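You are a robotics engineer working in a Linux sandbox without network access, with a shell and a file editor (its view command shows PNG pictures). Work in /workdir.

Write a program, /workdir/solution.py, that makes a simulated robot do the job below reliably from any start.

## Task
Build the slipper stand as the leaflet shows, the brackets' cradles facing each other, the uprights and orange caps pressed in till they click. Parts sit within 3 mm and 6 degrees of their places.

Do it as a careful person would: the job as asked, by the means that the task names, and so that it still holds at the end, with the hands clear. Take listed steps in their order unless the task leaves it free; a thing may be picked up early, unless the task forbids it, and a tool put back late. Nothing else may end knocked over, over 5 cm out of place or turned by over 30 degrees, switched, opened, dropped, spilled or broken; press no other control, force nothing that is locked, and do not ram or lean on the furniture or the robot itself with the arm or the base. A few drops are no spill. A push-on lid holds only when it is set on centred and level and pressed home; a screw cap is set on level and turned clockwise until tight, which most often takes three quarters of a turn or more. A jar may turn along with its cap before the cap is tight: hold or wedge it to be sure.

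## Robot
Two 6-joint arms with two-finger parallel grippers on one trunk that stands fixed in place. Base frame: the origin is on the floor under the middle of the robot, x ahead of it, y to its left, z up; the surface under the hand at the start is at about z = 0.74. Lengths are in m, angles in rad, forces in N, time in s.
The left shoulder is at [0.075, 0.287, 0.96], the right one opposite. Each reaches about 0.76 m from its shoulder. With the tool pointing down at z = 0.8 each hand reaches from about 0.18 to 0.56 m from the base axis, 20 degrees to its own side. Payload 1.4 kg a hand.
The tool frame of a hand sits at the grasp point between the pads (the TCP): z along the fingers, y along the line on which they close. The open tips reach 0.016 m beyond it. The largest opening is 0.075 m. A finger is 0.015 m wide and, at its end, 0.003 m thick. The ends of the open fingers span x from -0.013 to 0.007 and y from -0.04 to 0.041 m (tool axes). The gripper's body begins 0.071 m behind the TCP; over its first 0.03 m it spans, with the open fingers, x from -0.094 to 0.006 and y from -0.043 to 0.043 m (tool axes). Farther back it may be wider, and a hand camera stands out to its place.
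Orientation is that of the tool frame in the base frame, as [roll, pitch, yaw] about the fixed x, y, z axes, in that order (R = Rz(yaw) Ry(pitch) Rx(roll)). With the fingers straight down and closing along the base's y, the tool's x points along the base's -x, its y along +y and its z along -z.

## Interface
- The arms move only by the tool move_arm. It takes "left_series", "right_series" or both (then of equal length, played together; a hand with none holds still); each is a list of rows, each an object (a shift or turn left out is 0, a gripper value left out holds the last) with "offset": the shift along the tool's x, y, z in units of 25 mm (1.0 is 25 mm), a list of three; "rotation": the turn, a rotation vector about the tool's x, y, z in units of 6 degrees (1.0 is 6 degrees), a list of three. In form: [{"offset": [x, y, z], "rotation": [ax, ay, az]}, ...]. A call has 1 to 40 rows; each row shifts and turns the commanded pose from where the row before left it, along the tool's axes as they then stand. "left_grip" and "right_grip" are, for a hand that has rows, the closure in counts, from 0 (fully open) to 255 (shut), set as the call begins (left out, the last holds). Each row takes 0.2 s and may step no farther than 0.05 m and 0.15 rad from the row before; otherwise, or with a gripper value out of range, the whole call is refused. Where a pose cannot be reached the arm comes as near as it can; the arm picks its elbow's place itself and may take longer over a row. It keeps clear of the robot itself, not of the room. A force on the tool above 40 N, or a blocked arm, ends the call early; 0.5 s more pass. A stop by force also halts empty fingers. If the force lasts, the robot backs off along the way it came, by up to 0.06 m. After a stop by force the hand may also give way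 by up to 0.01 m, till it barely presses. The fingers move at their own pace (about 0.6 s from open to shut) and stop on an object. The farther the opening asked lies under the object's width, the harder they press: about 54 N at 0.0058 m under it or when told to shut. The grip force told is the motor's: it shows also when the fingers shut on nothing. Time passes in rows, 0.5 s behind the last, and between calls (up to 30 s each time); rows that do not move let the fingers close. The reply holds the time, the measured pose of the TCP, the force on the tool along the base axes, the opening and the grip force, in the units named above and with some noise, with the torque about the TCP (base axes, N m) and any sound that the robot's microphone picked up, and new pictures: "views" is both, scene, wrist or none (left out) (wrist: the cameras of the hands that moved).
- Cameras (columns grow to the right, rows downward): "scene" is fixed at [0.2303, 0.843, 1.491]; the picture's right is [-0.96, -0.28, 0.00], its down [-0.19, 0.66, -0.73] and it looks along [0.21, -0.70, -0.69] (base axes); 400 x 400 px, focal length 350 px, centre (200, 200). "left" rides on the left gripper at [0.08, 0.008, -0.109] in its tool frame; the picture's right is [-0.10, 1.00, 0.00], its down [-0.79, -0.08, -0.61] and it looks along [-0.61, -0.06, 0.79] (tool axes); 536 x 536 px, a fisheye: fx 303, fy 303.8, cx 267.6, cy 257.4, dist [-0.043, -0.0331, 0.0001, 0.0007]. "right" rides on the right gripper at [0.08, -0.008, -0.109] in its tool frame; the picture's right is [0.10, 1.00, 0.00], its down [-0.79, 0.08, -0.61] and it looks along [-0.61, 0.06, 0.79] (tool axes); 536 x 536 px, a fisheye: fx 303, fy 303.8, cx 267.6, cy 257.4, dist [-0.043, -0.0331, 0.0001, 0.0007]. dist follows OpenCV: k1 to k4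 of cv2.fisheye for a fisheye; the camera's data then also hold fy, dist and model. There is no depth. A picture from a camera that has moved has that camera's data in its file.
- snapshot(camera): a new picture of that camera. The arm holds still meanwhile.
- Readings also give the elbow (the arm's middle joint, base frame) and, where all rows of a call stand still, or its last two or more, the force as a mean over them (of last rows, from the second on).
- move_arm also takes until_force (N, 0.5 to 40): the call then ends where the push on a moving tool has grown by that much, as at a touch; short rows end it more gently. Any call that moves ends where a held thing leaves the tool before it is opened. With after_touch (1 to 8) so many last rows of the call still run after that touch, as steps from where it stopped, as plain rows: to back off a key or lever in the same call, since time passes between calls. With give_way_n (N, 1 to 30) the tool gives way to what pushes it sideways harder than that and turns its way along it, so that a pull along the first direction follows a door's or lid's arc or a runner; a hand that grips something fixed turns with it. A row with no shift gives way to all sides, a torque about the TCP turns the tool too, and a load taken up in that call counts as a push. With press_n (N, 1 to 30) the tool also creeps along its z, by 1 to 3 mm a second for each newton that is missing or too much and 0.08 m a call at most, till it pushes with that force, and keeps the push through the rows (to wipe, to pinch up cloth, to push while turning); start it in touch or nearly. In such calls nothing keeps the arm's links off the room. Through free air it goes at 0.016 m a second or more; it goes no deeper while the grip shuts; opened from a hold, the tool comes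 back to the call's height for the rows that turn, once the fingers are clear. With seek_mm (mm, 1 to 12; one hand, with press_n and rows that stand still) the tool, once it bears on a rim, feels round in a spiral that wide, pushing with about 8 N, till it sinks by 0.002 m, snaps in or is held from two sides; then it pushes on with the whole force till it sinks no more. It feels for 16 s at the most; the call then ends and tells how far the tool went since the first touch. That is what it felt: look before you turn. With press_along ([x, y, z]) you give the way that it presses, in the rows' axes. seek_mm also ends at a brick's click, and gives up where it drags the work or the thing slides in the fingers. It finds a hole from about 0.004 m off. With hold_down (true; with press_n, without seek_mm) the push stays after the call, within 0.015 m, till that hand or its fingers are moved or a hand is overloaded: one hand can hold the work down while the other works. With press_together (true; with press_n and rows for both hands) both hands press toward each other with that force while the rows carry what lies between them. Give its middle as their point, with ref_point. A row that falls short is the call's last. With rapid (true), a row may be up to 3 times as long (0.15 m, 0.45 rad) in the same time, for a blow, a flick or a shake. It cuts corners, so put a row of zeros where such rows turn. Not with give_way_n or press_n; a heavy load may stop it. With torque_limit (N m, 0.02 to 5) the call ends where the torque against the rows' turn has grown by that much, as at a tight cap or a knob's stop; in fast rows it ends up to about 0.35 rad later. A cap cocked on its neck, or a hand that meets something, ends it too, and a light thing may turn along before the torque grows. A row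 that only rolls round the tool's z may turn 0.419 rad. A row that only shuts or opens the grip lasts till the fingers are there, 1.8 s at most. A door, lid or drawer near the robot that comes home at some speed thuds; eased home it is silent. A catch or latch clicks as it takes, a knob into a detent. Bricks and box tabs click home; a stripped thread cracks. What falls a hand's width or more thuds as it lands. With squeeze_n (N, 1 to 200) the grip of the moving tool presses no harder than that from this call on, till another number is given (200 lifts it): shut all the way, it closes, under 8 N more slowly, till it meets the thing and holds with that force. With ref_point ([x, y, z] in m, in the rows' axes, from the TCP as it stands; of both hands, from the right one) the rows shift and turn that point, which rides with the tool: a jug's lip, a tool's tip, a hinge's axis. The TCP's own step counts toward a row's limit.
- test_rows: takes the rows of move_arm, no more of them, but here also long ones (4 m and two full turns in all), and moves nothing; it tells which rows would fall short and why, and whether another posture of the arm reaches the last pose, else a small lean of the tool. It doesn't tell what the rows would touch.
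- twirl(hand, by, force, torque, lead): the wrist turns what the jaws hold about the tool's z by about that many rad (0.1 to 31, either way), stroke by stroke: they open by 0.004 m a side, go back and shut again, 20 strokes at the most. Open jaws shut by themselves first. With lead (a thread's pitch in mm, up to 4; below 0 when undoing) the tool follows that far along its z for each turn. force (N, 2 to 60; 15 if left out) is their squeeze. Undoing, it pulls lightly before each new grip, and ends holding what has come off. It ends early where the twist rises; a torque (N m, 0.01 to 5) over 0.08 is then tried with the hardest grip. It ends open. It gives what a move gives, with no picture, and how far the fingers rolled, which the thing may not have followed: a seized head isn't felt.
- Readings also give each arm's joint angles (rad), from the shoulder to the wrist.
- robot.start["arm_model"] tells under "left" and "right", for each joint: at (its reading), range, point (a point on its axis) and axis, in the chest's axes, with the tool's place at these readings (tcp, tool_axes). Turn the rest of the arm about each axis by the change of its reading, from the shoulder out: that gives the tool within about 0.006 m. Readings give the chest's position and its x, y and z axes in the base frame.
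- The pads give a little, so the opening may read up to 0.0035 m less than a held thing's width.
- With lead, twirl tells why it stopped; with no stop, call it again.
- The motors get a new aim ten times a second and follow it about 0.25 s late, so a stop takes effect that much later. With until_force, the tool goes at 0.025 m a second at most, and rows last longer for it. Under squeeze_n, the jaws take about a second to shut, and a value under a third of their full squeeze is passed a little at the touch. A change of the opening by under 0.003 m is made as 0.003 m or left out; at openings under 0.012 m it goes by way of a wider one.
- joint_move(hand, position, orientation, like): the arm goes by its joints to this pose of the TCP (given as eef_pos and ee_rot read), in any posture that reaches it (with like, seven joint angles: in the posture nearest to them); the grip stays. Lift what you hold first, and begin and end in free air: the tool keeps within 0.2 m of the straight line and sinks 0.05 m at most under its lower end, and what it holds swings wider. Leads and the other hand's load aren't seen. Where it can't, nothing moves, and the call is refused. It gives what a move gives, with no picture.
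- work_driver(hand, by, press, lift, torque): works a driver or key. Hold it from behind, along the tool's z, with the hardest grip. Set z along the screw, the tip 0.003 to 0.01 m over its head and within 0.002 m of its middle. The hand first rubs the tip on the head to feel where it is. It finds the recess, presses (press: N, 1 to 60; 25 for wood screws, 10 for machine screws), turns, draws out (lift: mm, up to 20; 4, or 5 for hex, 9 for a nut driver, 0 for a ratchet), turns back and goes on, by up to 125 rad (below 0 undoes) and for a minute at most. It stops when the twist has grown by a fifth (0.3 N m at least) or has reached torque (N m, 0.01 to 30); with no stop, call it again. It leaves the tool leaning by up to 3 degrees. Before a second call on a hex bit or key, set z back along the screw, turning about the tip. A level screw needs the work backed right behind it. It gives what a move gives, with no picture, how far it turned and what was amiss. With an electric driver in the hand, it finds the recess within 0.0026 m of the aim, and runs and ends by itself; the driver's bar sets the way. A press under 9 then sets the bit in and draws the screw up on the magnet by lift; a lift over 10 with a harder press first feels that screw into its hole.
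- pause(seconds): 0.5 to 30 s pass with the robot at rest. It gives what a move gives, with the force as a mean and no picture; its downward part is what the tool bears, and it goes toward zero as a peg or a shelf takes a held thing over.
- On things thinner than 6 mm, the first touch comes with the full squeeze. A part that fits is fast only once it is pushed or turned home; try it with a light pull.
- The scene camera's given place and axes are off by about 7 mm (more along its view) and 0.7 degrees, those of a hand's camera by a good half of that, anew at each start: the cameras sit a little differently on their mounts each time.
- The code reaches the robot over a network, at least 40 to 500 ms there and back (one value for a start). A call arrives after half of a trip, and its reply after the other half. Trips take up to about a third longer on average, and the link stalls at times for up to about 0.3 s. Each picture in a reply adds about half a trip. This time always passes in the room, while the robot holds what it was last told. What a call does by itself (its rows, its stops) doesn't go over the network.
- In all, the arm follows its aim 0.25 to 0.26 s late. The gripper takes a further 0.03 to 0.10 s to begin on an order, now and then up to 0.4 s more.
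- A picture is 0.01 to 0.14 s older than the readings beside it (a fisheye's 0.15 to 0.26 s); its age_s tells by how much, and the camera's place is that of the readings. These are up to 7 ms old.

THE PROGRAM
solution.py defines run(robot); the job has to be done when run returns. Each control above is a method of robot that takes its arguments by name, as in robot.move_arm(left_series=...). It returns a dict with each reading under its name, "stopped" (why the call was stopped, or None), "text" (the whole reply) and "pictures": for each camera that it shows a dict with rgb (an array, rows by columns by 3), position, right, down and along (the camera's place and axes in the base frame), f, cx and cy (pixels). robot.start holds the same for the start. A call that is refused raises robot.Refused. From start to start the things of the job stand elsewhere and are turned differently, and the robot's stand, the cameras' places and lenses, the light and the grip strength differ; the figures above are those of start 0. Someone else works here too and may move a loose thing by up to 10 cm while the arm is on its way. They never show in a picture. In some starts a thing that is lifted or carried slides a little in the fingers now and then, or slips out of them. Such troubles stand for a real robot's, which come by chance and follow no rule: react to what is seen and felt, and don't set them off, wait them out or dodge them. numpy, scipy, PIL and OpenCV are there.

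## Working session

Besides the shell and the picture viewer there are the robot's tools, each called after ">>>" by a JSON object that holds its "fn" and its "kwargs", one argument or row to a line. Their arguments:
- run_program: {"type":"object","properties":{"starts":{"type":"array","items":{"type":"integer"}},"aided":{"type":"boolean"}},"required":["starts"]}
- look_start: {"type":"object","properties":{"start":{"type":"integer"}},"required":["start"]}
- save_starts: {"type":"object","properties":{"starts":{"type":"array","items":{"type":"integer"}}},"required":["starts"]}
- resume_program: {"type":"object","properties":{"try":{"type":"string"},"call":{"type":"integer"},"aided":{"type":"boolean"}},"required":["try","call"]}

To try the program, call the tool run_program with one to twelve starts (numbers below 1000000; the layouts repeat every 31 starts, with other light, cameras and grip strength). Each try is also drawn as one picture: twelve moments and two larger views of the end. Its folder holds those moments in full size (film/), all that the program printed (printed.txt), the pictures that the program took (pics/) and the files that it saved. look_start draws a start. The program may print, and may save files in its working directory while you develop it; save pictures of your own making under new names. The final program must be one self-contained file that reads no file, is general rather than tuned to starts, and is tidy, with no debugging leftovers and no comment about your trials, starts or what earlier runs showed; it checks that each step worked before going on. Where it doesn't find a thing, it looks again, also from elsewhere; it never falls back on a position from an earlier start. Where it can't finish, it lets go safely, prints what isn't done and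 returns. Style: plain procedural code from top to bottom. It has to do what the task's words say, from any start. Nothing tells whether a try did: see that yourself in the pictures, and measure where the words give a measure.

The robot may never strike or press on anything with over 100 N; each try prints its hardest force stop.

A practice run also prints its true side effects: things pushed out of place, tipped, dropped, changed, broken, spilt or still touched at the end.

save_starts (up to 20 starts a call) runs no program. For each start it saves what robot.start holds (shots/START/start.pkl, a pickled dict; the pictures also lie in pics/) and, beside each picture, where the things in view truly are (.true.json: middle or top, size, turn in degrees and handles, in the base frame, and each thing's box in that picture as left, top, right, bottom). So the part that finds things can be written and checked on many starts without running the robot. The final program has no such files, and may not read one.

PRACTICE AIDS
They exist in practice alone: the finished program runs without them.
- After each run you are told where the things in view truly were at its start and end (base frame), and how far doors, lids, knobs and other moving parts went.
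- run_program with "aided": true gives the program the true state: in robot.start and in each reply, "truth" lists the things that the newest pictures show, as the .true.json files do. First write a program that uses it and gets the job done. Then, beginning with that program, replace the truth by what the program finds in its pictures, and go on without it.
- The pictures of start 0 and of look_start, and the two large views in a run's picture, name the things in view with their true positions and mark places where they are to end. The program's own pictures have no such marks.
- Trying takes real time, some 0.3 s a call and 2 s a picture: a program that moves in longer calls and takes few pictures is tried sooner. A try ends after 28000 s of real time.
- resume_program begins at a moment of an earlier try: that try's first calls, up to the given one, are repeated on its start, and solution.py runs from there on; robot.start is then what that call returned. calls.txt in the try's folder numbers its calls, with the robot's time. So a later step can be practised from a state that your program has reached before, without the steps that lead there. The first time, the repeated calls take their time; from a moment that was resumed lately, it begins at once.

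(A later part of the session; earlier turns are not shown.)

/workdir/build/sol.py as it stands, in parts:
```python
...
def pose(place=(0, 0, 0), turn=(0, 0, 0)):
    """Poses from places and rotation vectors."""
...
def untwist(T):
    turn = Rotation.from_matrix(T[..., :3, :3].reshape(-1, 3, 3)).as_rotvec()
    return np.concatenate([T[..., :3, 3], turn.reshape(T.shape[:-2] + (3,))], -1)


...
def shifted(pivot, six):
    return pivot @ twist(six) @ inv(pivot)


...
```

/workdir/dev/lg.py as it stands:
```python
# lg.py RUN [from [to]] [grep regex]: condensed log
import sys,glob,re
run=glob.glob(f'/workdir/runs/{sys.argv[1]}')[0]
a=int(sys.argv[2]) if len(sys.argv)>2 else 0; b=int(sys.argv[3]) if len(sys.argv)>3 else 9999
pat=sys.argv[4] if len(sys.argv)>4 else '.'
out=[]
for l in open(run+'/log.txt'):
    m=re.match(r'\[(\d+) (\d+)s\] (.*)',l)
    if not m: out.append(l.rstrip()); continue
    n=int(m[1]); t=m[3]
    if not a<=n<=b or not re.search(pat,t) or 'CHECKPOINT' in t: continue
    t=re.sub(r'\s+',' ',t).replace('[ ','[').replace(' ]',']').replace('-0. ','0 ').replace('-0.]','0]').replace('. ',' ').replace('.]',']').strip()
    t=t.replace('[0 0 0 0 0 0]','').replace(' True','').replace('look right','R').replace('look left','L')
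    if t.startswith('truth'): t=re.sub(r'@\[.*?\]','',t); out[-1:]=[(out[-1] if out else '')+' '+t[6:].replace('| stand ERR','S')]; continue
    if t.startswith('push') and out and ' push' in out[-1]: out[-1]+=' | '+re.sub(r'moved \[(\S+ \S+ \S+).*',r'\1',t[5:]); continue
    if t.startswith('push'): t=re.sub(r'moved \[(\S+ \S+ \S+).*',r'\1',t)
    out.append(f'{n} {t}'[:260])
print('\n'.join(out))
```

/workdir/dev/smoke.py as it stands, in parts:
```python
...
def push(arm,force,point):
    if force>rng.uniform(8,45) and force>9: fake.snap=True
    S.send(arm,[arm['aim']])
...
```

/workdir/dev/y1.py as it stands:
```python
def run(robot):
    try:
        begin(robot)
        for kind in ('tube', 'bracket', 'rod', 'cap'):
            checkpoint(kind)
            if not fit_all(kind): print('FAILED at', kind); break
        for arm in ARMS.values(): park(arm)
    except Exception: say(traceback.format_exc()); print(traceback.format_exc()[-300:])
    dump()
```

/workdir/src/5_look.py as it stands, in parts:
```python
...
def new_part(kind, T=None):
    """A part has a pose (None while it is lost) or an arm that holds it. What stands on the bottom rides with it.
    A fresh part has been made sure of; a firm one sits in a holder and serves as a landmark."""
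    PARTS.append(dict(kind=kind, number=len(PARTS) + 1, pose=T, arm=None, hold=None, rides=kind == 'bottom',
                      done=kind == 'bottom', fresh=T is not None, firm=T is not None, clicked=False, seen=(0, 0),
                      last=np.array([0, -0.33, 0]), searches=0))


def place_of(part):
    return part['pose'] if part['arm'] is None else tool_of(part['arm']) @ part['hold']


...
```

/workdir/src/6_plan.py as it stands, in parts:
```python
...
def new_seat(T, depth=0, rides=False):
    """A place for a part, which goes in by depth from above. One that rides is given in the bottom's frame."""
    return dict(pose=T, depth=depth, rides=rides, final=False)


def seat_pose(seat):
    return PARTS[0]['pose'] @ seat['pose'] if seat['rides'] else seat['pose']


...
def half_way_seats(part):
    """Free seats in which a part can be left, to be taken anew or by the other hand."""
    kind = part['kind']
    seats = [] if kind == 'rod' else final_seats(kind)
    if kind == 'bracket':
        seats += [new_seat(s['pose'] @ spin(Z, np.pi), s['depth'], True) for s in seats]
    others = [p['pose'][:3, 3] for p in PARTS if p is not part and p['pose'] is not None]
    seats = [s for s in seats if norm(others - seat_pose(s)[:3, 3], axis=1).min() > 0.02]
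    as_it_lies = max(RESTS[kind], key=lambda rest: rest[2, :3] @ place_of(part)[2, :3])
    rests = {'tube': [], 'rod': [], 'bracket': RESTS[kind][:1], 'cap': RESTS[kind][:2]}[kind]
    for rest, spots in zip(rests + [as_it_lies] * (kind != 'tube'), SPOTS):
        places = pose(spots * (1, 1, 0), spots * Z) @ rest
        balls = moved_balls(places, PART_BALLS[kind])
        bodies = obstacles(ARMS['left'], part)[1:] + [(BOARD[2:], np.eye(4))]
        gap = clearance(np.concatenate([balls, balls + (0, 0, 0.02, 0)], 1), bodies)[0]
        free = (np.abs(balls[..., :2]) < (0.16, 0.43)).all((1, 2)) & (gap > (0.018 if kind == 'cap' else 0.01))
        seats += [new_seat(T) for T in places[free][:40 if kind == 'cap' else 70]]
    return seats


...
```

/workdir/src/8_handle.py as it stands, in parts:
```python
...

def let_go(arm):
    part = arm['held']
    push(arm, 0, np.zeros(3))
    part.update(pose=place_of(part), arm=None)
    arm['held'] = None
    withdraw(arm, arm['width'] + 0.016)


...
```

```bash
cd /workdir && grep -E '^\[(2[7-9][0-9]) ' /tmp/log.txt | cut -c1-170
```

```text
[271 417s] MOVED bracket10  fresh
[271 417s] PLAN bracket10 right cost 23.7 grasp [  95    0   51 -127  127    0] to [-135   59    0    0    0  -76]  cpu 3
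[271 417s] CHECKPOINT move8
[272 423s]   travel right True 6s miss [ 0.1  0.  -0.1] q [ 12  45  72  64   0 -43] w 0.037941176470588235
[277 428s]   settle [ 0.   0.  -2.1  0.   0.   0. ] -> [ 0.1  0.  -0.2  0.  -0.1  0. ] n 1 True
[278 429s]   settle [ 0.  -0.  -6.2  0.  -0.1  0. ] -> [ 0.1 -0.2 -0.1 -0.  -0.3  0. ] n 1 True
[280 433s] PICK True w 0.020999999999999998
[283 442s]   travel right True 10s miss [ 0.   0.  -0.1] q [49 45 77 57  0 35] w 0.020999999999999998
[285 443s]   settle [  0.    0.  -12.1  -0.   -0.    0. ] -> [ 0.4  1.3 -2.8  0.7 -0.1  0.1] n 1 True
[289 447s]   lower (-0.1 0.0 -7.3) (0.1 0.1 -3.6) (0.1 0.1 0.1) (-0.2 0.3 3.8) end [-0.2  0.3  3.8  1.   0.   0.3] F [0 0 0]
[289 447s] PUT True
[293 451s] MOVED bracket10  fresh
[293 451s] PLAN bracket10 right cost 23.6 grasp [  95    0   51 -127  127    0] to [-135   59    0    0    0  -76]  cpu 3
[293 451s] CHECKPOINT move9
[294 453s]   travel right True 1s miss [ 0.   0.  -0.1] q [50 44 73 64  1 36] w 0.037941176470588235
[299 457s]   settle [ 0.   0.  -2.1  0.   0.   0. ] -> [ 0.1  0.1 -0.2  0.1 -0.   0. ] n 1 True
```

```bash
cd /workdir && python - <<'E'
def sub(f,a,b):
    s=open(f).read(); assert s.count(a)==1,(f,a,s.count(a)); open(f,'w').write(s.replace(a,b))
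sub('src/8_handle.py','''def let_go(arm):
    part = arm['held']
    push(arm, 0, np.zeros(3))
    part.update(pose=place_of(part), arm=None)
    arm['held'] = None
''','''def let_go(arm, seat):
    """Opens the fingers and draws back. The part then rests as its seat makes it, about where it was held."""
    part, T = arm['held'], seat_pose(seat)
    push(arm, 0, np.zeros(3))
    off = untwist(inv(pose(T[:3, 3])) @ place_of(part) @ inv(T) @ pose(T[:3, 3]))
    if norm(off[:3]) < 0.01 and not seat['depth']:
        off[2:5] = 0
    part.update(pose=shifted(pose(T[:3, 3]), off) @ T, arm=None, rides=seat['rides'], clicked='snap' in arm['heard'])
    part['stops'].append(T[:3, 3])
    arm['held'] = None
''')
sub('src/8_handle.py','''        let_go(arm)
        part.update(rides=seat['rides'], clicked='snap' in arm['heard'])
''','''        let_go(arm, seat)
''')
sub('src/5_look.py',"searches=0))","searches=0, stops=[]))")
sub('src/6_plan.py','''        seats += [new_seat(T) for T in places[free][:40 if kind == 'cap' else 70]]
''','''        for stop in part['stops']:
            free &= norm(places[:, :3, 3] - stop, axis=1) > 0.005
        seats += [new_seat(T) for T in places[free][:40 if kind == 'cap' else 70]]
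''')
E
dev/mk.sh dev/dbg.py dev/log.py dev/y1.py;  (timeout 550 python dev/smoke.py 1 2>&1 | tail -8; grep -E 'PLAN|HOME' /tmp/log.txt | cut -c1-130)
```

```text
1653 solution.py
FAILED at bracket
1 robot 1046s cpu 12 done 5 plans 28
[16 44s] PLAN tube3 right cost 18.1 grasp [ -2  -1   2 -21 119  12] to [125 150 101   0   0  30] final cpu 1
[72 136s] PRESS_HOME None
[72 136s] PLAN tube2 right cost 12.2 grasp [ -2   0  17 -12 140   4] to [-65 150 101   0   0  50] final cpu 1
[124 215s] PRESS_HOME None
[124 215s] PLAN tube4 right cost 11.7 grasp [ -1   0  33  13 150  -4] to [ 125 -150  101    0    0   40] final cpu 1
[156 256s] PLAN tube5 right cost 11.0 grasp [   0   -1  -12 -127 -106  -22] to [ -65 -150  101    0    0   60] final cpu 0
[209 322s] PRESS_HOME None
[209 322s] PLAN bracket11 right cost 13.2 grasp [  26   -2   19 -179    0   16] to [  30 -150  156    0    0  180] final cpu 0
[213 338s] PLAN bracket11 right cost 13.2 grasp [  26   -2   19 -179    0   16] to [  30 -150  156    0    0  180] final cpu 0
[246 376s] PLAN bracket10 right cost 27.3 grasp [ -21  -13   39 -110  110   30] to [ -24 -252    0    0    0  -36]  cpu 3
[250 385s] PLAN bracket10 right cost 27.3 grasp [ -21  -13   39 -110  110   30] to [ -24 -252    0    0    0  -36]  cpu 3
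[271 417s] PLAN bracket10 left cost 14.4 grasp [ -2  -2  18   0 150   0] to [ 30 150 156   0   0   0] final cpu 0
[305 477s] PLAN bracket10 left cost 11.9 grasp [ -1  -2  19   0 170   0] to [ 30 150 156   0   0   0] final cpu 0
[338 509s] PLAN bracket10 left cost 11.9 grasp [ -1  -2  19   0 170   0] to [ 30 150 156   0   0   0] final cpu 0
[371 538s] PLAN bracket10 left cost 11.9 grasp [ -1  -2  19   0 170   0] to [ 30 150 156   0   0   0] final cpu 0
[404 568s] PLAN bracket10 left cost 11.9 grasp [ -1  -2  19   0 170   0] to [ 30 150 156   0   0   0] final cpu 0
[437 597s] PLAN bracket10 left cost 11.9 grasp [ -1  -2  19   0 170   0] to [ 30 150 156   0   0   0] final cpu 0
[470 627s] PLAN bracket10 left cost 11.9 grasp [ -1  -2  19   0 170   0] to [ 30 150 156   0   0   0] final cpu 0
[503 656s] PLAN bracket10 left cost 11.9 grasp [ -1  -2  19   0 170   0] to [ 30 150 156   0   0   0] final cpu 0
[536 686s] PLAN bracket10 left cost 11.9 grasp [ -1  -2  19   0 170   0] to [ 30 150 156   0   0   0] final cpu 0
[569 715s] PLAN bracket10 left cost 11.9 grasp [ -1  -2  19   0 170   0] to [ 30 150 156   0   0   0] final cpu 0
[602 744s] PLAN bracket10 left cost 11.9 grasp [ -1  -2  19   0 170   0] to [ 30 150 156   0   0   0] final cpu 0
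[635 774s] PLAN bracket10 left cost 11.9 grasp [ -1  -2  19   0 170   0] to [ 30 150 156   0   0   0] final cpu 0
[668 803s] PLAN bracket10 left cost 11.9 grasp [ -1  -2  19   0 170   0] to [ 30 150 156   0   0   0] final cpu 0
[701 833s] PLAN bracket10 left cost 11.9 grasp [ -1  -2  19   0 170   0] to [ 30 150 156   0   0   0] final cpu 0
[734 862s] PLAN bracket10 left cost 11.9 grasp [ -1  -2  19   0 170   0] to [ 30 150 156   0   0   0] final cpu 0
[767 891s] PLAN bracket10 left cost 11.9 grasp [ -1  -2  19   0 170   0] to [ 30 150 156   0   0   0] final cpu 0
[800 921s] PLAN bracket10 left cost 11.9 grasp [ -1  -2  19   0 170   0] to [ 30 150 156   0   0   0] final cpu 0
[833 950s] PLAN bracket10 left cost 11.9 grasp [ -1  -2  19   0 170   0] to [ 30 150 156   0   0   0] final cpu 0
[866 980s] PLAN bracket10 left cost 11.9 grasp [ -1  -2  19   0 170   0] to [ 30 150 156   0   0   0] final cpu 0
[899 1009s] PLAN bracket10 left cost 11.9 grasp [ -1  -2  19   0 170   0] to [ 30 150 156   0   0   0] final cpu 0
```

```bash
cd /workdir && python - <<'E'
def sub(f,a,b):
    s=open(f).read(); assert s.count(a)==1,(f,a,s.count(a)); open(f,'w').write(s.replace(a,b))
sub('src/8_handle.py','''    if norm(off[:3]) < 0.01 and not seat['depth']:
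        off[2:5] = 0
''','''    if norm(off[:3]) < 0.01 and (off[2] < 0.002 or not seat['depth']):
        off[2:5] = 0
''')
E
cat > dev/ed.py <<'E'
def sub(f,a,b):
    f='/workdir/'+f; s=open(f).read(); assert s.count(a)==1,(f,a,s.count(a)); open(f,'w').write(s.replace(a,b))
def between(f,a,b,new):
    f='/workdir/'+f; s=open(f).read(); i=s.index(a); j=s.index(b,i) if b else len(s); open(f,'w').write(s[:i]+new+s[j:])
E
dev/mk.sh dev/dbg.py dev/log.py dev/y1.py;  (timeout 550 python dev/smoke.py 1 2>&1 | tail -8; grep -E 'PLAN|HOME' /tmp/log.txt | tail -n +13| cut -c1-130)
```

```text
1653 solution.py
1 robot 876s cpu 17 done 14 plans 21
[305 477s] PLAN rod7 left cost 10.5 grasp [ -4   0 -60   0  90   0] to [ 93   0 178  78  54 -54] final cpu 2
[331 511s] PLAN rod8 left cost 10.5 grasp [ -4   0 -60   0  90   0] to [ 51   0 178  78  54 -54] final cpu 1
[357 547s] PLAN rod9 left cost 10.6 grasp [ -4   0 -60   0  90   0] to [  9   0 178  78  54 -54] final cpu 1
[383 581s] PLAN rod6 left cost 10.9 grasp [ -4   1 -60   8  90  -8] to [-33   0 178  81  47 -47] final cpu 0
[410 621s] PLAN cap12 left cost 9.0 grasp [  1   5  11 121 101 -32] to [125 150 201   0   0  90] final cpu 1
[415 636s] PLAN cap12 left cost 9.0 grasp [  1   5  11 121 101 -32] to [125 150 201   0   0  90] final cpu 1
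[450 692s] PLAN cap13 right cost 10.6 grasp [   6    0   10 -169    0   62] to [ -65  150  201    0    0 -120] final cpu 0
[455 706s] PLAN cap13 right cost 10.6 grasp [   6    0   10 -169    0   62] to [ -65  150  201    0    0 -120] final cpu 0
[486 751s] PLAN cap14 right cost 9.7 grasp [   3   -4   11 -147   69   40] to [ 125 -150  201    0    0 -120] final cpu 0
[491 763s] PLAN cap14 right cost 9.7 grasp [   3   -4   11 -147   69   40] to [ 125 -150  201    0    0 -120] final cpu 0
[522 805s] PLAN cap15 right cost 8.7 grasp [  0   2  12 133 111 -12] to [ -65 -150  201    0    0  130] final cpu 0
[526 813s] PLAN cap15 right cost 8.7 grasp [  0   2  12 133 111 -12] to [ -65 -150  201    0    0  130] final cpu 0
[576 868s] PRESS_HOME None
```

>>> {"fn": "run_program", "kwargs": {
  "starts": [1,14,8,27,30,11],
  "aided": true
}}

```text
start 1: the program ran to its end; ended at 1500 s after 917 calls; force stops 0; side effects: none; picture: runs/012_start1/film.png
truly, at the start (base frame, m): side bracket middle [0.455, -0.155, 0.772], turned -90.0 degrees; side bracket middle [0.455, -0.214, 0.772], turned 90.0 degrees; shelf rod middle [0.42, 0.281, 0.768], turned 0.0 degrees; shelf rod middle [0.42, 0.336, 0.768], turned 0.0 degrees; shelf rod middle [0.42, 0.391, 0.768], turned 0.0 degrees; shelf rod middle [0.42, 0.446, 0.768], turned 0.0 degrees; upright tube middle [0.455, -0.285, 0.827], turned -90.0 degrees; upright tube middle [0.455, -0.345, 0.827], turned -90.0 degrees; upright tube middle [0.535, -0.285, 0.827], turned -90.0 degrees; upright tube middle [0.535, -0.345, 0.827], turned -90.0 degrees; corner cap middle [0.317, -0.186, 0.764], turned 38.0 degrees; corner cap middle [0.404, -0.314, 0.764], turned -165.0 degrees; corner cap middle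 [0.332, -0.363, 0.764], turned 177.0 degrees; corner cap middle [0.316, -0.293, 0.764], turned 69.0 degrees; slipper stand bottom middle [0.45, 0.06, 0.775], turned -90.0 degrees; slipper stand board middle [0.42, 0.06, 0.755], turned -90.0 degrees
truly, at the end (base frame, m): side bracket middle [0.432, -0.168, 0.764], turned -72.0 degrees; side bracket middle [0.455, -0.231, 0.772], turned 97.0 degrees; shelf rod middle [0.42, 0.281, 0.768], turned 0.0 degrees; shelf rod middle [0.42, 0.336, 0.768], turned 0.0 degrees; shelf rod middle [0.42, 0.391, 0.768], turned 0.0 degrees; shelf rod middle [0.42, 0.446, 0.768], turned 0.0 degrees; upright tube middle [0.526, 0.251, 0.854], turned -67.0 degrees; upright tube middle [0.697, 0.168, 0.842], turned -93.0 degrees; upright tube middle [0.567, -0.102, 0.854], turned -19.0 degrees; upright tube middle [0.535, -0.345, 0.827], turned -90.0 degrees; corner cap middle [0.315, -0.186, 0.764], turned 38.0 degrees; corner cap middle [0.404, -0.314, 0.764], turned -165.0 degrees; corner cap middle [0.332, -0.363, 0.764], turned 177.0 degrees; corner cap middle [0.316, -0.293, 0.764], turned 69.0 degrees
FAILED at tube

start 14: the program ran to its end; ended at 1935 s after 1072 calls; force stops 0; side effects: none; picture: runs/012_start14/film.png
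truly, at the start (base frame, m): side bracket middle [0.555, -0.206, 0.772], turned -90.0 degrees; side bracket middle [0.631, -0.268, 0.77], turned 104.0 degrees; shelf rod middle [0.52, 0.231, 0.768], turned 0.0 degrees; shelf rod middle [0.52, 0.286, 0.768], turned 0.0 degrees; shelf rod middle [0.52, 0.341, 0.768], turned 0.0 degrees; shelf rod middle [0.52, 0.396, 0.768], turned 0.0 degrees; upright tube middle [0.555, -0.335, 0.827], turned -90.0 degrees; upright tube middle [0.555, -0.395, 0.827], turned -90.0 degrees; upright tube middle [0.635, -0.335, 0.827], turned -90.0 degrees; upright tube middle [0.635, -0.395, 0.827], turned -90.0 degrees; corner cap middle [0.458, -0.375, 0.764], turned 164.0 degrees; corner cap middle [0.457, -0.32, 0.764], turned 29.0 degrees; corner cap middle [0.405, -0.362, 0.764], turned -11.0 degrees; corner cap middle [0.453, -0.506, 0.751], turned -82.0 degrees
truly, at the end (base frame, m): side bracket middle [0.556, -0.206, 0.772], turned -90.0 degrees; side bracket middle [0.632, -0.269, 0.77], turned 104.0 degrees; shelf rod middle [0.502, 0.23, 0.768], turned 0.0 degrees; shelf rod middle [0.521, 0.285, 0.768], turned 0.0 degrees; shelf rod middle [0.521, 0.34, 0.768], turned 0.0 degrees; shelf rod middle [0.521, 0.395, 0.768], turned 0.0 degrees; upright tube middle [0.715, 0.25, 0.841], turned 3.0 degrees; upright tube middle [0.358, -0.154, 0.759], turned -32.0 degrees; upright tube middle [0.444, -0.109, 0.827], turned -53.0 degrees; upright tube middle [0.636, -0.395, 0.827], turned -90.0 degrees; corner cap middle [0.459, -0.375, 0.764], turned 164.0 degrees; corner cap middle [0.458, -0.32, 0.764], turned 29.0 degrees; corner cap middle [0.406, -0.362, 0.764], turned -11.0 degrees; corner cap middle [0.453,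 -0.506, 0.751], turned -82.0 degrees
FAILED at tube

start 8: the program ran to its end; ended at 757 s after 360 calls; force stops 0; side effects: none; picture: runs/012_start8/film.png
truly, at the start (base frame, m): side bracket middle [0.405, -0.105, 0.772], turned -90.0 degrees; side bracket middle [0.405, -0.164, 0.772], turned 90.0 degrees; shelf rod middle [0.37, 0.331, 0.768], turned 0.0 degrees; shelf rod middle [0.37, 0.386, 0.768], turned 0.0 degrees; shelf rod middle [0.37, 0.441, 0.768], turned 0.0 degrees; shelf rod middle [0.37, 0.496, 0.768], turned 0.0 degrees; upright tube middle [0.405, -0.235, 0.827], turned -90.0 degrees; upright tube middle [0.405, -0.295, 0.827], turned -90.0 degrees; upright tube middle [0.485, -0.235, 0.827], turned -90.0 degrees; upright tube middle [0.485, -0.295, 0.827], turned -90.0 degrees; corner cap middle [0.31, -0.224, 0.764], turned -127.0 degrees; corner cap middle [0.357, -0.223, 0.764], turned -47.0 degrees; corner cap middle [0.326, -0.309, 0.764], turned 1.0 degrees; corner cap middle [0.26, -0.264, 0.764], turned -15.0 degrees; slipper stand bottom middle [0.4, 0.11, 0.775], turned -90.0 degrees; slipper stand board middle [0.37, 0.11, 0.755], turned -90.0 degrees
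truly, at the end (base frame, m): side bracket middle [0.405, -0.105, 0.772], turned -90.0 degrees; side bracket middle [0.405, -0.164, 0.772], turned 90.0 degrees; shelf rod middle [0.37, 0.331, 0.768], turned 0.0 degrees; shelf rod middle [0.37, 0.386, 0.768], turned 0.0 degrees; shelf rod middle [0.37, 0.441, 0.768], turned 0.0 degrees; shelf rod middle [0.37, 0.496, 0.768], turned 0.0 degrees; upright tube middle [0.513, 0.314, 0.759], turned 94.0 degrees; upright tube middle [0.304, 0.26, 0.853], turned -16.0 degrees; upright tube middle [0.494, 0.261, 0.853], turned -43.0 degrees; upright tube middle [0.495, -0.039, 0.853], turned -71.0 degrees; corner cap middle [0.31, -0.224, 0.764], turned -127.0 degrees; corner cap middle [0.357, -0.223, 0.764], turned -47.0 degrees; corner cap middle [0.326, -0.309, 0.764], turned 1.0 degrees; corner cap middle [0.26, -0.264, 0.764], turned -15.0 degrees; slipper stand bottom middle [0.4, 0.11, 0.775], turned -90.0 degrees; slipper stand board middle [0.37, 0.11, 0.755], turned -90.0 degrees
FAILED at tube

start 27: the program ran to its end; ended at 1592 s after 636 calls; force stops 0; side effects: none; picture: runs/012_start27/film.png
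truly, at the start (base frame, m): side bracket middle [0.405, -0.056, 0.772], turned -90.0 degrees; side bracket middle [0.405, -0.114, 0.772], turned 90.0 degrees; shelf rod middle [0.37, 0.381, 0.768], turned 0.0 degrees; shelf rod middle [0.37, 0.436, 0.768], turned 0.0 degrees; shelf rod middle [0.37, 0.491, 0.768], turned 0.0 degrees; shelf rod middle [0.37, 0.546, 0.768], turned 0.0 degrees; upright tube middle [0.405, -0.185, 0.827], turned -90.0 degrees; upright tube middle [0.405, -0.245, 0.827], turned -90.0 degrees; upright tube middle [0.485, -0.185, 0.827], turned -90.0 degrees; upright tube middle [0.485, -0.245, 0.827], turned -90.0 degrees; corner cap middle [0.262, -0.077, 0.764], turned 166.0 degrees; corner cap middle [0.343, -0.269, 0.764], turned -70.0 degrees; corner cap middle [0.324, -0.191, 0.764], turned -134.0 degrees; corner cap middle [0.267, -0.272, 0.764], turned -71.0 degrees; slipper stand bottom middle [0.4, 0.16, 0.775], turned -90.0 degrees; slipper stand board middle [0.37, 0.16, 0.755], turned -90.0 degrees
truly, at the end (base frame, m): side bracket middle [0.405, -0.056, 0.772], turned -90.0 degrees; side bracket middle [0.405, -0.114, 0.772], turned 90.0 degrees; shelf rod middle [0.37, 0.381, 0.768], turned 0.0 degrees; shelf rod middle [0.37, 0.436, 0.768], turned 0.0 degrees; shelf rod middle [0.37, 0.491, 0.768], turned 0.0 degrees; shelf rod middle [0.37, 0.546, 0.768], turned 0.0 degrees; upright tube middle [0.51, 0.366, 0.759], turned -77.0 degrees; upright tube middle [0.494, 0.308, 0.853], turned -32.0 degrees; upright tube middle [0.518, 0.353, 0.759], turned -76.0 degrees; upright tube middle [0.304, 0.297, 0.853], turned -24.0 degrees; corner cap middle [0.262, -0.077, 0.764], turned 166.0 degrees; corner cap middle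 [0.343, -0.269, 0.764], turned -70.0 degrees; corner cap middle [0.324, -0.191, 0.764], turned -134.0 degrees; corner cap middle [0.267, -0.272, 0.764], turned -71.0 degrees; slipper stand bottom middle [0.408, 0.153, 0.775], turned -87.0 degrees; slipper stand board middle [0.37, 0.16, 0.755], turned -90.0 degrees
FAILED at tube

start 30: the program ran to its end; ended at 2674 s after 1793 calls; force stops 0; side effects: none; picture: runs/012_start30/film.png
truly, at the start (base frame, m): side bracket middle [0.505, -0.255, 0.772], turned -90.0 degrees; side bracket middle [0.581, -0.313, 0.77], turned 85.0 degrees; shelf rod middle [0.47, 0.181, 0.768], turned 0.0 degrees; shelf rod middle [0.47, 0.236, 0.768], turned 0.0 degrees; shelf rod middle [0.47, 0.291, 0.768], turned 0.0 degrees; shelf rod middle [0.47, 0.346, 0.768], turned 0.0 degrees; upright tube middle [0.505, -0.385, 0.827], turned -90.0 degrees; upright tube middle [0.505, -0.445, 0.827], turned -90.0 degrees; upright tube middle [0.585, -0.385, 0.827], turned -90.0 degrees; upright tube middle [0.585, -0.445, 0.827], turned -90.0 degrees; corner cap middle [0.358, -0.422, 0.764], turned 47.0 degrees; corner cap middle [0.345, -0.325, 0.768], turned -90.0 degrees; corner cap middle [0.417, -0.335, 0.764], turned 60.0 degrees; corner cap middle [0.44, -0.387, 0.764], turned -112.0 degrees; slipper stand bottom middle [0.5, -0.04, 0.775], turned -90.0 degrees; slipper stand board middle [0.47, -0.04, 0.755], turned -90.0 degrees
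truly, at the end (base frame, m): side bracket middle [0.52, 0.113, 0.928], turned -92.0 degrees; side bracket middle [0.509, -0.186, 0.928], turned 88.0 degrees; shelf rod middle [0.452, -0.034, 0.929], turned -92.0 degrees; shelf rod middle [0.536, -0.038, 0.929], turned -92.0 degrees; shelf rod middle [0.578, -0.038, 0.929], turned -92.0 degrees; shelf rod middle [0.494, -0.036, 0.929], turned -92.0 degrees; upright tube middle [0.615, 0.11, 0.853], turned -40.0 degrees; upright tube middle [0.604, -0.19, 0.853], turned -78.0 degrees; upright tube middle [0.425, 0.117, 0.853], turned -35.0 degrees; upright tube middle [0.414, -0.183, 0.853], turned -133.0 degrees; corner cap middle [0.358, -0.422, 0.764], turned 47.0 degrees; corner cap middle [0.615, 0.11, 0.95], turned -42.0 degrees; corner cap middle [0.604, -0.19, 0.951], turned 61.0 degrees; corner cap middle [0.425, 0.117, 0.95], turned -74.0 degrees; slipper stand bottom middle [0.514, -0.036, 0.775], turned -92.0 degrees; slipper stand board middle [0.471, -0.04, 0.755], turned -90.0 degrees
D at', kind); break
           ~~~~~~~^^^^^^
  File "solution.py", line 1488, in fit_all
    make_move(move)
    ~~~~~~~~~^^^^^^
  File "solution.py", line 1617, in _make_move
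    if DBG['t'] > 2600: raise Exception('too long')
                        ^^^^^^^^^^^^^^^^^^^^^^^^^^^
Exception: too long

start 11: the program ran to its end; ended at 951 s after 592 calls; force stops 0; side effects: none; picture: runs/012_start11/film.png
truly, at the start (base frame, m): side bracket middle [0.505, -0.055, 0.772], turned -90.0 degrees; side bracket middle [0.505, -0.114, 0.772], turned 90.0 degrees; shelf rod middle [0.47, 0.381, 0.768], turned 0.0 degrees; shelf rod middle [0.47, 0.436, 0.768], turned 0.0 degrees; shelf rod middle [0.47, 0.491, 0.768], turned 0.0 degrees; shelf rod middle [0.47, 0.546, 0.768], turned 0.0 degrees; upright tube middle [0.505, -0.185, 0.827], turned -90.0 degrees; upright tube middle [0.505, -0.245, 0.827], turned -90.0 degrees; upright tube middle [0.585, -0.185, 0.827], turned -90.0 degrees; upright tube middle [0.585, -0.245, 0.827], turned -90.0 degrees; corner cap middle [0.356, -0.166, 0.764], turned 125.0 degrees; corner cap middle [0.345, -0.125, 0.768], turned -90.0 degrees; corner cap middle [0.457, -0.251, 0.764], turned -98.0 degrees; corner cap middle [0.381, -0.241, 0.764], turned -176.0 degrees; slipper stand bottom middle [0.5, 0.16, 0.775], turned -90.0 degrees; slipper stand board middle [0.47, 0.16, 0.755], turned -90.0 degrees
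truly, at the end (base frame, m): side bracket middle [0.505, -0.055, 0.772], turned -90.0 degrees; side bracket middle [0.505, -0.114, 0.772], turned 90.0 degrees; shelf rod middle [0.47, 0.381, 0.768], turned 0.0 degrees; shelf rod middle [0.47, 0.436, 0.768], turned 0.0 degrees; shelf rod middle [0.47, 0.491, 0.768], turned 0.0 degrees; shelf rod middle [0.47, 0.546, 0.768], turned 0.0 degrees; upright tube middle [0.599, 0.312, 0.853], turned -32.0 degrees; upright tube middle [0.506, -0.245, 0.827], turned -101.0 degrees; upright tube middle [0.409, 0.319, 0.853], turned -30.0 degrees; upright tube middle [0.589, 0.013, 0.853], turned -73.0 degrees; corner cap middle [0.356, -0.166, 0.764], turned 125.0 degrees; corner cap middle [0.345, -0.125, 0.768], turned -90.0 degrees; corner cap middle [0.457, -0.251, 0.764], turned -98.0 degrees; corner cap middle [0.381, -0.241, 0.764], turned -176.0 degrees; slipper stand bottom middle [0.499, 0.166, 0.775], turned -92.0 degrees
FAILED at tube
```

```bash
cd /workdir; for s in 8 11; do echo == $s; python dev/lg.py 012_start$s 16 260 'PLAN|push|lower|PUT|PRESS|PICK |TEXT|False 0|LOST|INSPECT|MOVED|SEARCH|refit' | cut -c1-210 | head -60; done
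```

```text
== 8
16 PLAN tube2 left cost 12.3 grasp [-1 2 17 72 124 -26] to [125 150 101 0 0 50] final cpu 1
31 PICK w 0.012
45 lower (0.4 -0.5 -20.8) (-2.2 -0.5 -20.3) (-4.0 -0.3 -20.2) end [-4 -0.3 -20.2 0.2 0.5 -0.5] F [-0.8 -0.2 7.1]
46 push 5 -1.1 0.4 -1.1 | 9 -1.1 -0.1 -1.1 | 0 2.8 -0.3 3.2
48 PRESS False
64 lower (-1.2 0.7 -19.4) (1.4 -0.6 -14.1) (1.2 -3.2 -12.0) (0.9 -3.6 -8.0) (1.1 -4.1 -3.3) (1.1 -4.0 -0.4) (1.2 -4.3 2.2) end [1.2 -4.3 2.2 -0.1 -0.9 -0.9] F [1 -0.8 2.6]
65 push 5 -1.4 -0.1 -1.8 | 9 -1.2 0 -1.4 | 0 3.2 -1 3.6
67 PRESS False
68 PUT
69 push 10 -3.4 0.2 -3.7 | 13 -1.7 -0.7 -1.8 | 16 -2.5 1.5 -2.5 | 19 -2.6 -0.1 -4.4 | 0 10.5 -1.2 11.5
73 PRESS False
74 push 0 0.4 -0.1 0.8
77 MOVED tube2 fresh
79 refit tube2 12/51 -> 26/46 [-3.9 3.2 3.7 -0.6 -0.4 0]
83 refit tube2 26/53 -> 28/53 [1.6 -0.5 1 0.4 2.7 0.1]
87 lower (-1.5 0.1 -3.4) (-2.0 0.4 -0.4) (-3.0 0.6 2.9) end [-3 0.6 2.9 -0.5 -1.9 0.2] F [0.6 0.5 1.1]
88 push 6 -2.6 0.6 -17.5 | 9 -2.2 1.3 -24.4 | 0 -0.3 0.8 0.2
90 PRESS False
91 PRESS_HOME None
96 LOST tube2
96 INSPECT tube2 [([167, 280, 27, -1, 10, 2, -10, -1, 0], 0), ([176, 281, 26, 0, -10, -2, 10, 0, 0], 0), ([174, 258, 25, 0, -2, 10, -10, -1, 0], 0)]
100 SEARCH
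100 PLAN tube4 left cost 14.0 grasp [-1 2 2 56 120 -26] to [124 150 101 0 0 40] final cpu 1
111 PICK w 0.0118
134 lower (0.9 0.0 -18.2) (-1.5 0.2 -15.5) (-1.1 0.3 -10.5) (-1.0 0.2 -4.6) (-0.5 0.3 0.3) (-1.0 0.3 1.3) end [-1 0.3 1.3 -0.4 -0.5 -0.2] F [-3.2 0.3 8]
135 push 5 -1.3 0.6 -1.4 | 9 -1.4 0.2 -1.5 | 0 3.5 0.1 3.9
137 PRESS False
138 PUT
139 push 10 -3.3 1.5 -4.6
140 TEXT move_arm heard: snap
140 push 13 -1.1 0.3 -2.2 | 0 5.6 -0.4 5.5
141 PRESS
142 push 0 0.3 0.2 0.4
145 MOVED tube4 clicked fresh
145 PLAN tube3 right cost 12.4 grasp [-2 0 17 12 140 -4] to [-65 151 101 0 0 70] final cpu 1
156 PICK w 0.012
177 lower (-1.4 0.6 -15.7) (-1.4 0.5 -13.4) (-1.9 1.0 -8.9) (-1.9 1.4 -3.5) (-1.9 1.0 -3.4) (-1.6 0.8 -3.2) end [-1.6 0.8 -3.2 0.4 -0.1 1.4] F [0.4 -0.6 6.2]
178 push 5 -1.9 -1.1 -1.5 | 9 -1.3 -0.8 -1.2 | 0 1.5 2.8 3.9
180 PRESS False
181 PUT
182 push 10 -2.5 -5 -4.7
183 TEXT move_arm heard: snap
183 push 13 -0.8 -0.7 -1.1 | 0 3.3 4.8 4.6
184 PRESS
185 push 0 0.4 0 0.2
188 MOVED tube3 clicked fresh
188 PLAN tube5 right cost 11.3 grasp [-1 0 33 -14 159 2] to [127 -151 101 0 0 20] final cpu 0
200 PICK w 0.0118
221 lower (1.0 -0.3 -19.5) (-1.1 1.0 -16.1) (-1.0 1.0 -12.6) (-1.2 1.0 -9.1) (-0.9 1.0 -5.0) (-1.0 1.0 -0.4) (-1.3 0.9 -0.2) (-1.3 1.0 -0.0) end [-1.3 1 0 0.8 -1.6 1.1] F [-0.9 -0.8 7.4]
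222 push 5 -1.2 0 -0.1 | 9 -1.5 0 -0.7 | 0 2 1.3 2.1
224 PRESS False
225 PUT
226 push 10 -2.4 -1.5 -2.3 | 13 -0.6 0 -0.9
228 TEXT move_arm heard: snap
228 push 16 -0.9 -0.9 -0.9 | 0 3.2 1.6 2.6
229 PRESS
230 push 0 0.3 0.1 0.3
233 MOVED tube5 clicked fresh
233 PLAN tube2 left cost inf grasp [0 0 -63 0 0 0] to [143 204 2 116 -2 -131] cpu 1
239 INSPECT tube2 [([144, 204, 2, 10, 1, -1, -1, 10, 1], (19.8)), ([149, 204, 1, -10, -1, 1, 0, -10, -1], (4.0)), ([143, 204, 2, 1, 0, 10, 0, -10, 0], 0)] ERR[1.1 -0.2 -5.1]@[143 204 7] y94.0 t90
== 11
16 PLAN tube2 left cost 14.0 grasp [-1 2 2 56 120 -26] to [125 150 101 0 0 50] final cpu 1
32 PICK w 0.0122
33 refit tube2 50/73 -> 57/74 [-1.3 0.9 -4.5 -8.4 -7.2 -0.3]
52 lower (2.1 0.9 -17.4) (1.5 0.3 -15.3) (1.1 0.5 -12.2) (-2.1 -0.2 -12.0) (-6.9 -0.1 -9.8) (-7.9 2.3 -5.2) (-8.2 2.9 -5.2) (-8.5 2.8 -5.1) end [-8.5 2.8 -5.1 0.3 0.6 0.9] F [-3.2 0.3 6.9]
53 push 5 -1.5 1.6 -0.8 | 9 -1.5 0.3 -0.8 | 0 3.9 -1.2 2.2
55 PRESS False
58 refit tube2 47/72 -> 49/70 [-3 0.2 0.1 -0.2 -2.2 -0.1]
65 refit tube2 46/73 -> 56/74 [0.6 0.3 4.3 -0.1 3.6 0.1]
77 lower (-0.3 -0.3 -21.8) (-0.6 0.6 -18.3) (-2.0 -1.1 -13.8) (-2.0 -3.1 -10.9) (-2.0 -3.6 -10.5) (-2.0 -3.9 -10.2) end [-2 -3.9 -10.2 -0.5 -0.3 -0.5] F [-1.5 0 8.1]
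78 push 5 -1.6 -1.1 -0.9 | 9 -0.9 -0.9 -0.7 | 0 4 0.2 2.1
80 PRESS False
81 PUT
82 push 10 -3.5 0.4 -2.8 | 13 -1.4 -0.8 -0.8 | 16 -1.2 -0.6 -0.8 | 19 -4.3 1.2 -6.8 | 0 11.1 0.7 11
86 PRESS False
87 push 0 0.4 -0.3 0.3
90 refit tube2 78/120 -> 82/108 [3.1 -0.2 -8.2 -0.3 -3.7 0]
90 MOVED tube2 fresh
90 PLAN tube2 left cost 11.9 grasp [-1 1 33 64 138 -17] to [128 153 101 0 0 50] final cpu 1
103 PICK w 0.0122
104 refit tube2 40/70 -> 56/79 [-0.7 0 -5.5 -0.1 1 0.3]
120 lower (3.8 1.3 -13.8) (4.4 1.7 -13.3) (4.2 1.8 -13.2) end [4.2 1.8 -13.2 0 -1.2 0.9] F [2.3 0 11.8]
121 push 5 -1.8 1.9 -0.9 | 9 -1 -0.1 -0.4 | 0 3.3 -1.5 2.1
123 PRESS False
139 lower (-1.3 -0.2 -18.3) (-0.7 -0.2 -13.6) (-0.7 -0.3 -13.4) (-0.6 -0.4 -13.2) end [-0.6 -0.4 -13.2 0 -0.7 -0.2] F [0.5 -0.8 8.6]
140 push 5 -1.6 -0.9 -0.8 | 9 -1.4 -0.5 -0.5 | 0 4 -1.4 1.9
142 PRESS False
155 lower (6.0 -0.4 -14.5) (5.9 -0.4 -14.3) end [5.9 -0.4 -14.3 0.1 -1.5 -0.1] F [7.1 -0.5 4.6]
156 push 5 -1.5 -1.1 -1.4 | 9 -1.4 -0.5 -0.7 | 0 5 -0.7 3.2
158 PRESS False
177 lower (-2.3 -0.0 -30.7) (4.2 0.0 -21.0) (5.2 0.2 -13.4) (5.3 0.7 -13.0) (5.2 0.1 -13.0) end [5.2 0.1 -13 0.1 -1.7 -0.2] F [-0.6 0.1 7.4]
178 push 5 -1.6 0.1 -0.6 | 9 -1.2 0.6 -0.7 | 0 3.9 -0.1 2.1
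180 PRESS False
198 lower (3.9 1.7 -15.8) (3.1 1.7 -15.6) end [3.1 1.7 -15.6 0 -3.3 0.4] F [6.6 -0.4 4.2]
199 push 5 -1.4 0.7 -1 | 9 -1.1 0.7 -0.6 | 0 4 0 2
201 PRESS False
216 TEXT move_arm left hand out of reach, approached as far as the arm can: row 1 (row 1: the arm can't take that pose from this posture; short by 0.011 m and 0.0 rad)
218 TEXT move_arm stopped in row 2 (left hand): the arm was blocked; the commanded pose is now the measured one
221 lower (14.2 1.2 -18.4) (9.1 1.0 -19.5) (-6.3 -0.3 -31.6) end [-6.3 -0.3 -31.6 -0.1 -1.6 2] F [-1.2 0.3 7.2]
222 push 5 3.4 0.1 4.8 | 9 -16.2 -0.2 -14.8 | 0 2.4 -0.6 1
224 PRESS False
247 lower (-4.9 -0.3 -26.9) (-2.0 -0.0 -23.5) (0.2 -0.3 -18.9) (-3.1 -0.4 -19.5) (0.0 -0.3 -12.5) (-2.9 0.2 -11.5) (-7.3 -0.6 -11.1) end [-7.3 -0.6 -11.1 0.2 -0.5 2] F [4.2 0.4 3.6]
248 push 5 -1.4 0.9 -0.7 | 9 -1 -0.2 -0.5 | 0 2.8 0 1.5
250 PRESS False
```

```bash
cd /workdir; ls; wc -l src/*.py src_v1/*.py dev/*.py; ls runs
```

```text
__pycache__
build
dev
layouts.txt
pics
runs
shots
solution.py
src
src_v1
start0
v
    61 src/1_base.py
   115 src/2_shapes.py
   200 src/3_sight.py
   228 src/4_arm.py
   193 src/5_look.py
   307 src/6_plan.py
   170 src/7_search.py
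   244 src/8_handle.py
    61 src_v1/1_base.py
   113 src_v1/2_shapes.py
   197 src_v1/3_sight.py
   227 src_v1/4_arm.py
   154 src_v1/5_look.py
   289 src_v1/6_plan.py
   174 src_v1/7_search.py
   189 src_v1/8_handle.py
     5 dev/_state.py
    67 dev/ba.py
    87 dev/ba2.py
    17 dev/bench.py
    55 dev/dbg.py
    14 dev/e1.py
    10 dev/e2.py
    46 dev/e3.py
     4 dev/ed.py
    42 dev/explore_lib.py
    67 dev/fit.py
    36 dev/kin.py
    18 dev/lg.py
    71 dev/log.py
    42 dev/model.py
    19 dev/mont.py
    46 dev/rv.py
    16 dev/see.py
    55 dev/smoke.py
     9 dev/st.py
    18 dev/t1.py
    31 dev/t2.py
    19 dev/t3.py
    27 dev/t4.py
    29 dev/t5.py
    23 dev/t5b.py
    14 dev/t6.py
    11 dev/t7.py
    24 dev/t8.py
    19 dev/t9.py
     9 dev/u1.py
     9 dev/u2.py
    17 dev/u3.py
    12 dev/u4.py
    19 dev/u5.py
    22 dev/util.py
   108 dev/vis.py
     8 dev/w1.py
    21 dev/w2.py
    20 dev/w3.py
    10 dev/w4.py
     9 dev/w5.py
    24 dev/w6.py
    17 dev/w7.py
    12 dev/w8.py
    21 dev/world.py
   107 dev/x1.py
   122 dev/x2.py
    22 dev/x3.py
     9 dev/y1.py
    11 dev/zoom.py
  4472 total
002_start1
004_start1
005_start11
006_start24
007_start1
008_start1
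009_start0
009_start11
009_start12
009_start14
009_start15
009_start2
009_start22
009_start24
009_start26
009_start30
009_start8
009_start9
010_start1
010_start14
010_start27
010_start30
010_start8
011_start1
011_start11
011_start14
011_start27
011_start30
011_start8
012_start1
012_start11
012_start14
012_start27
012_start30
012_start8
```

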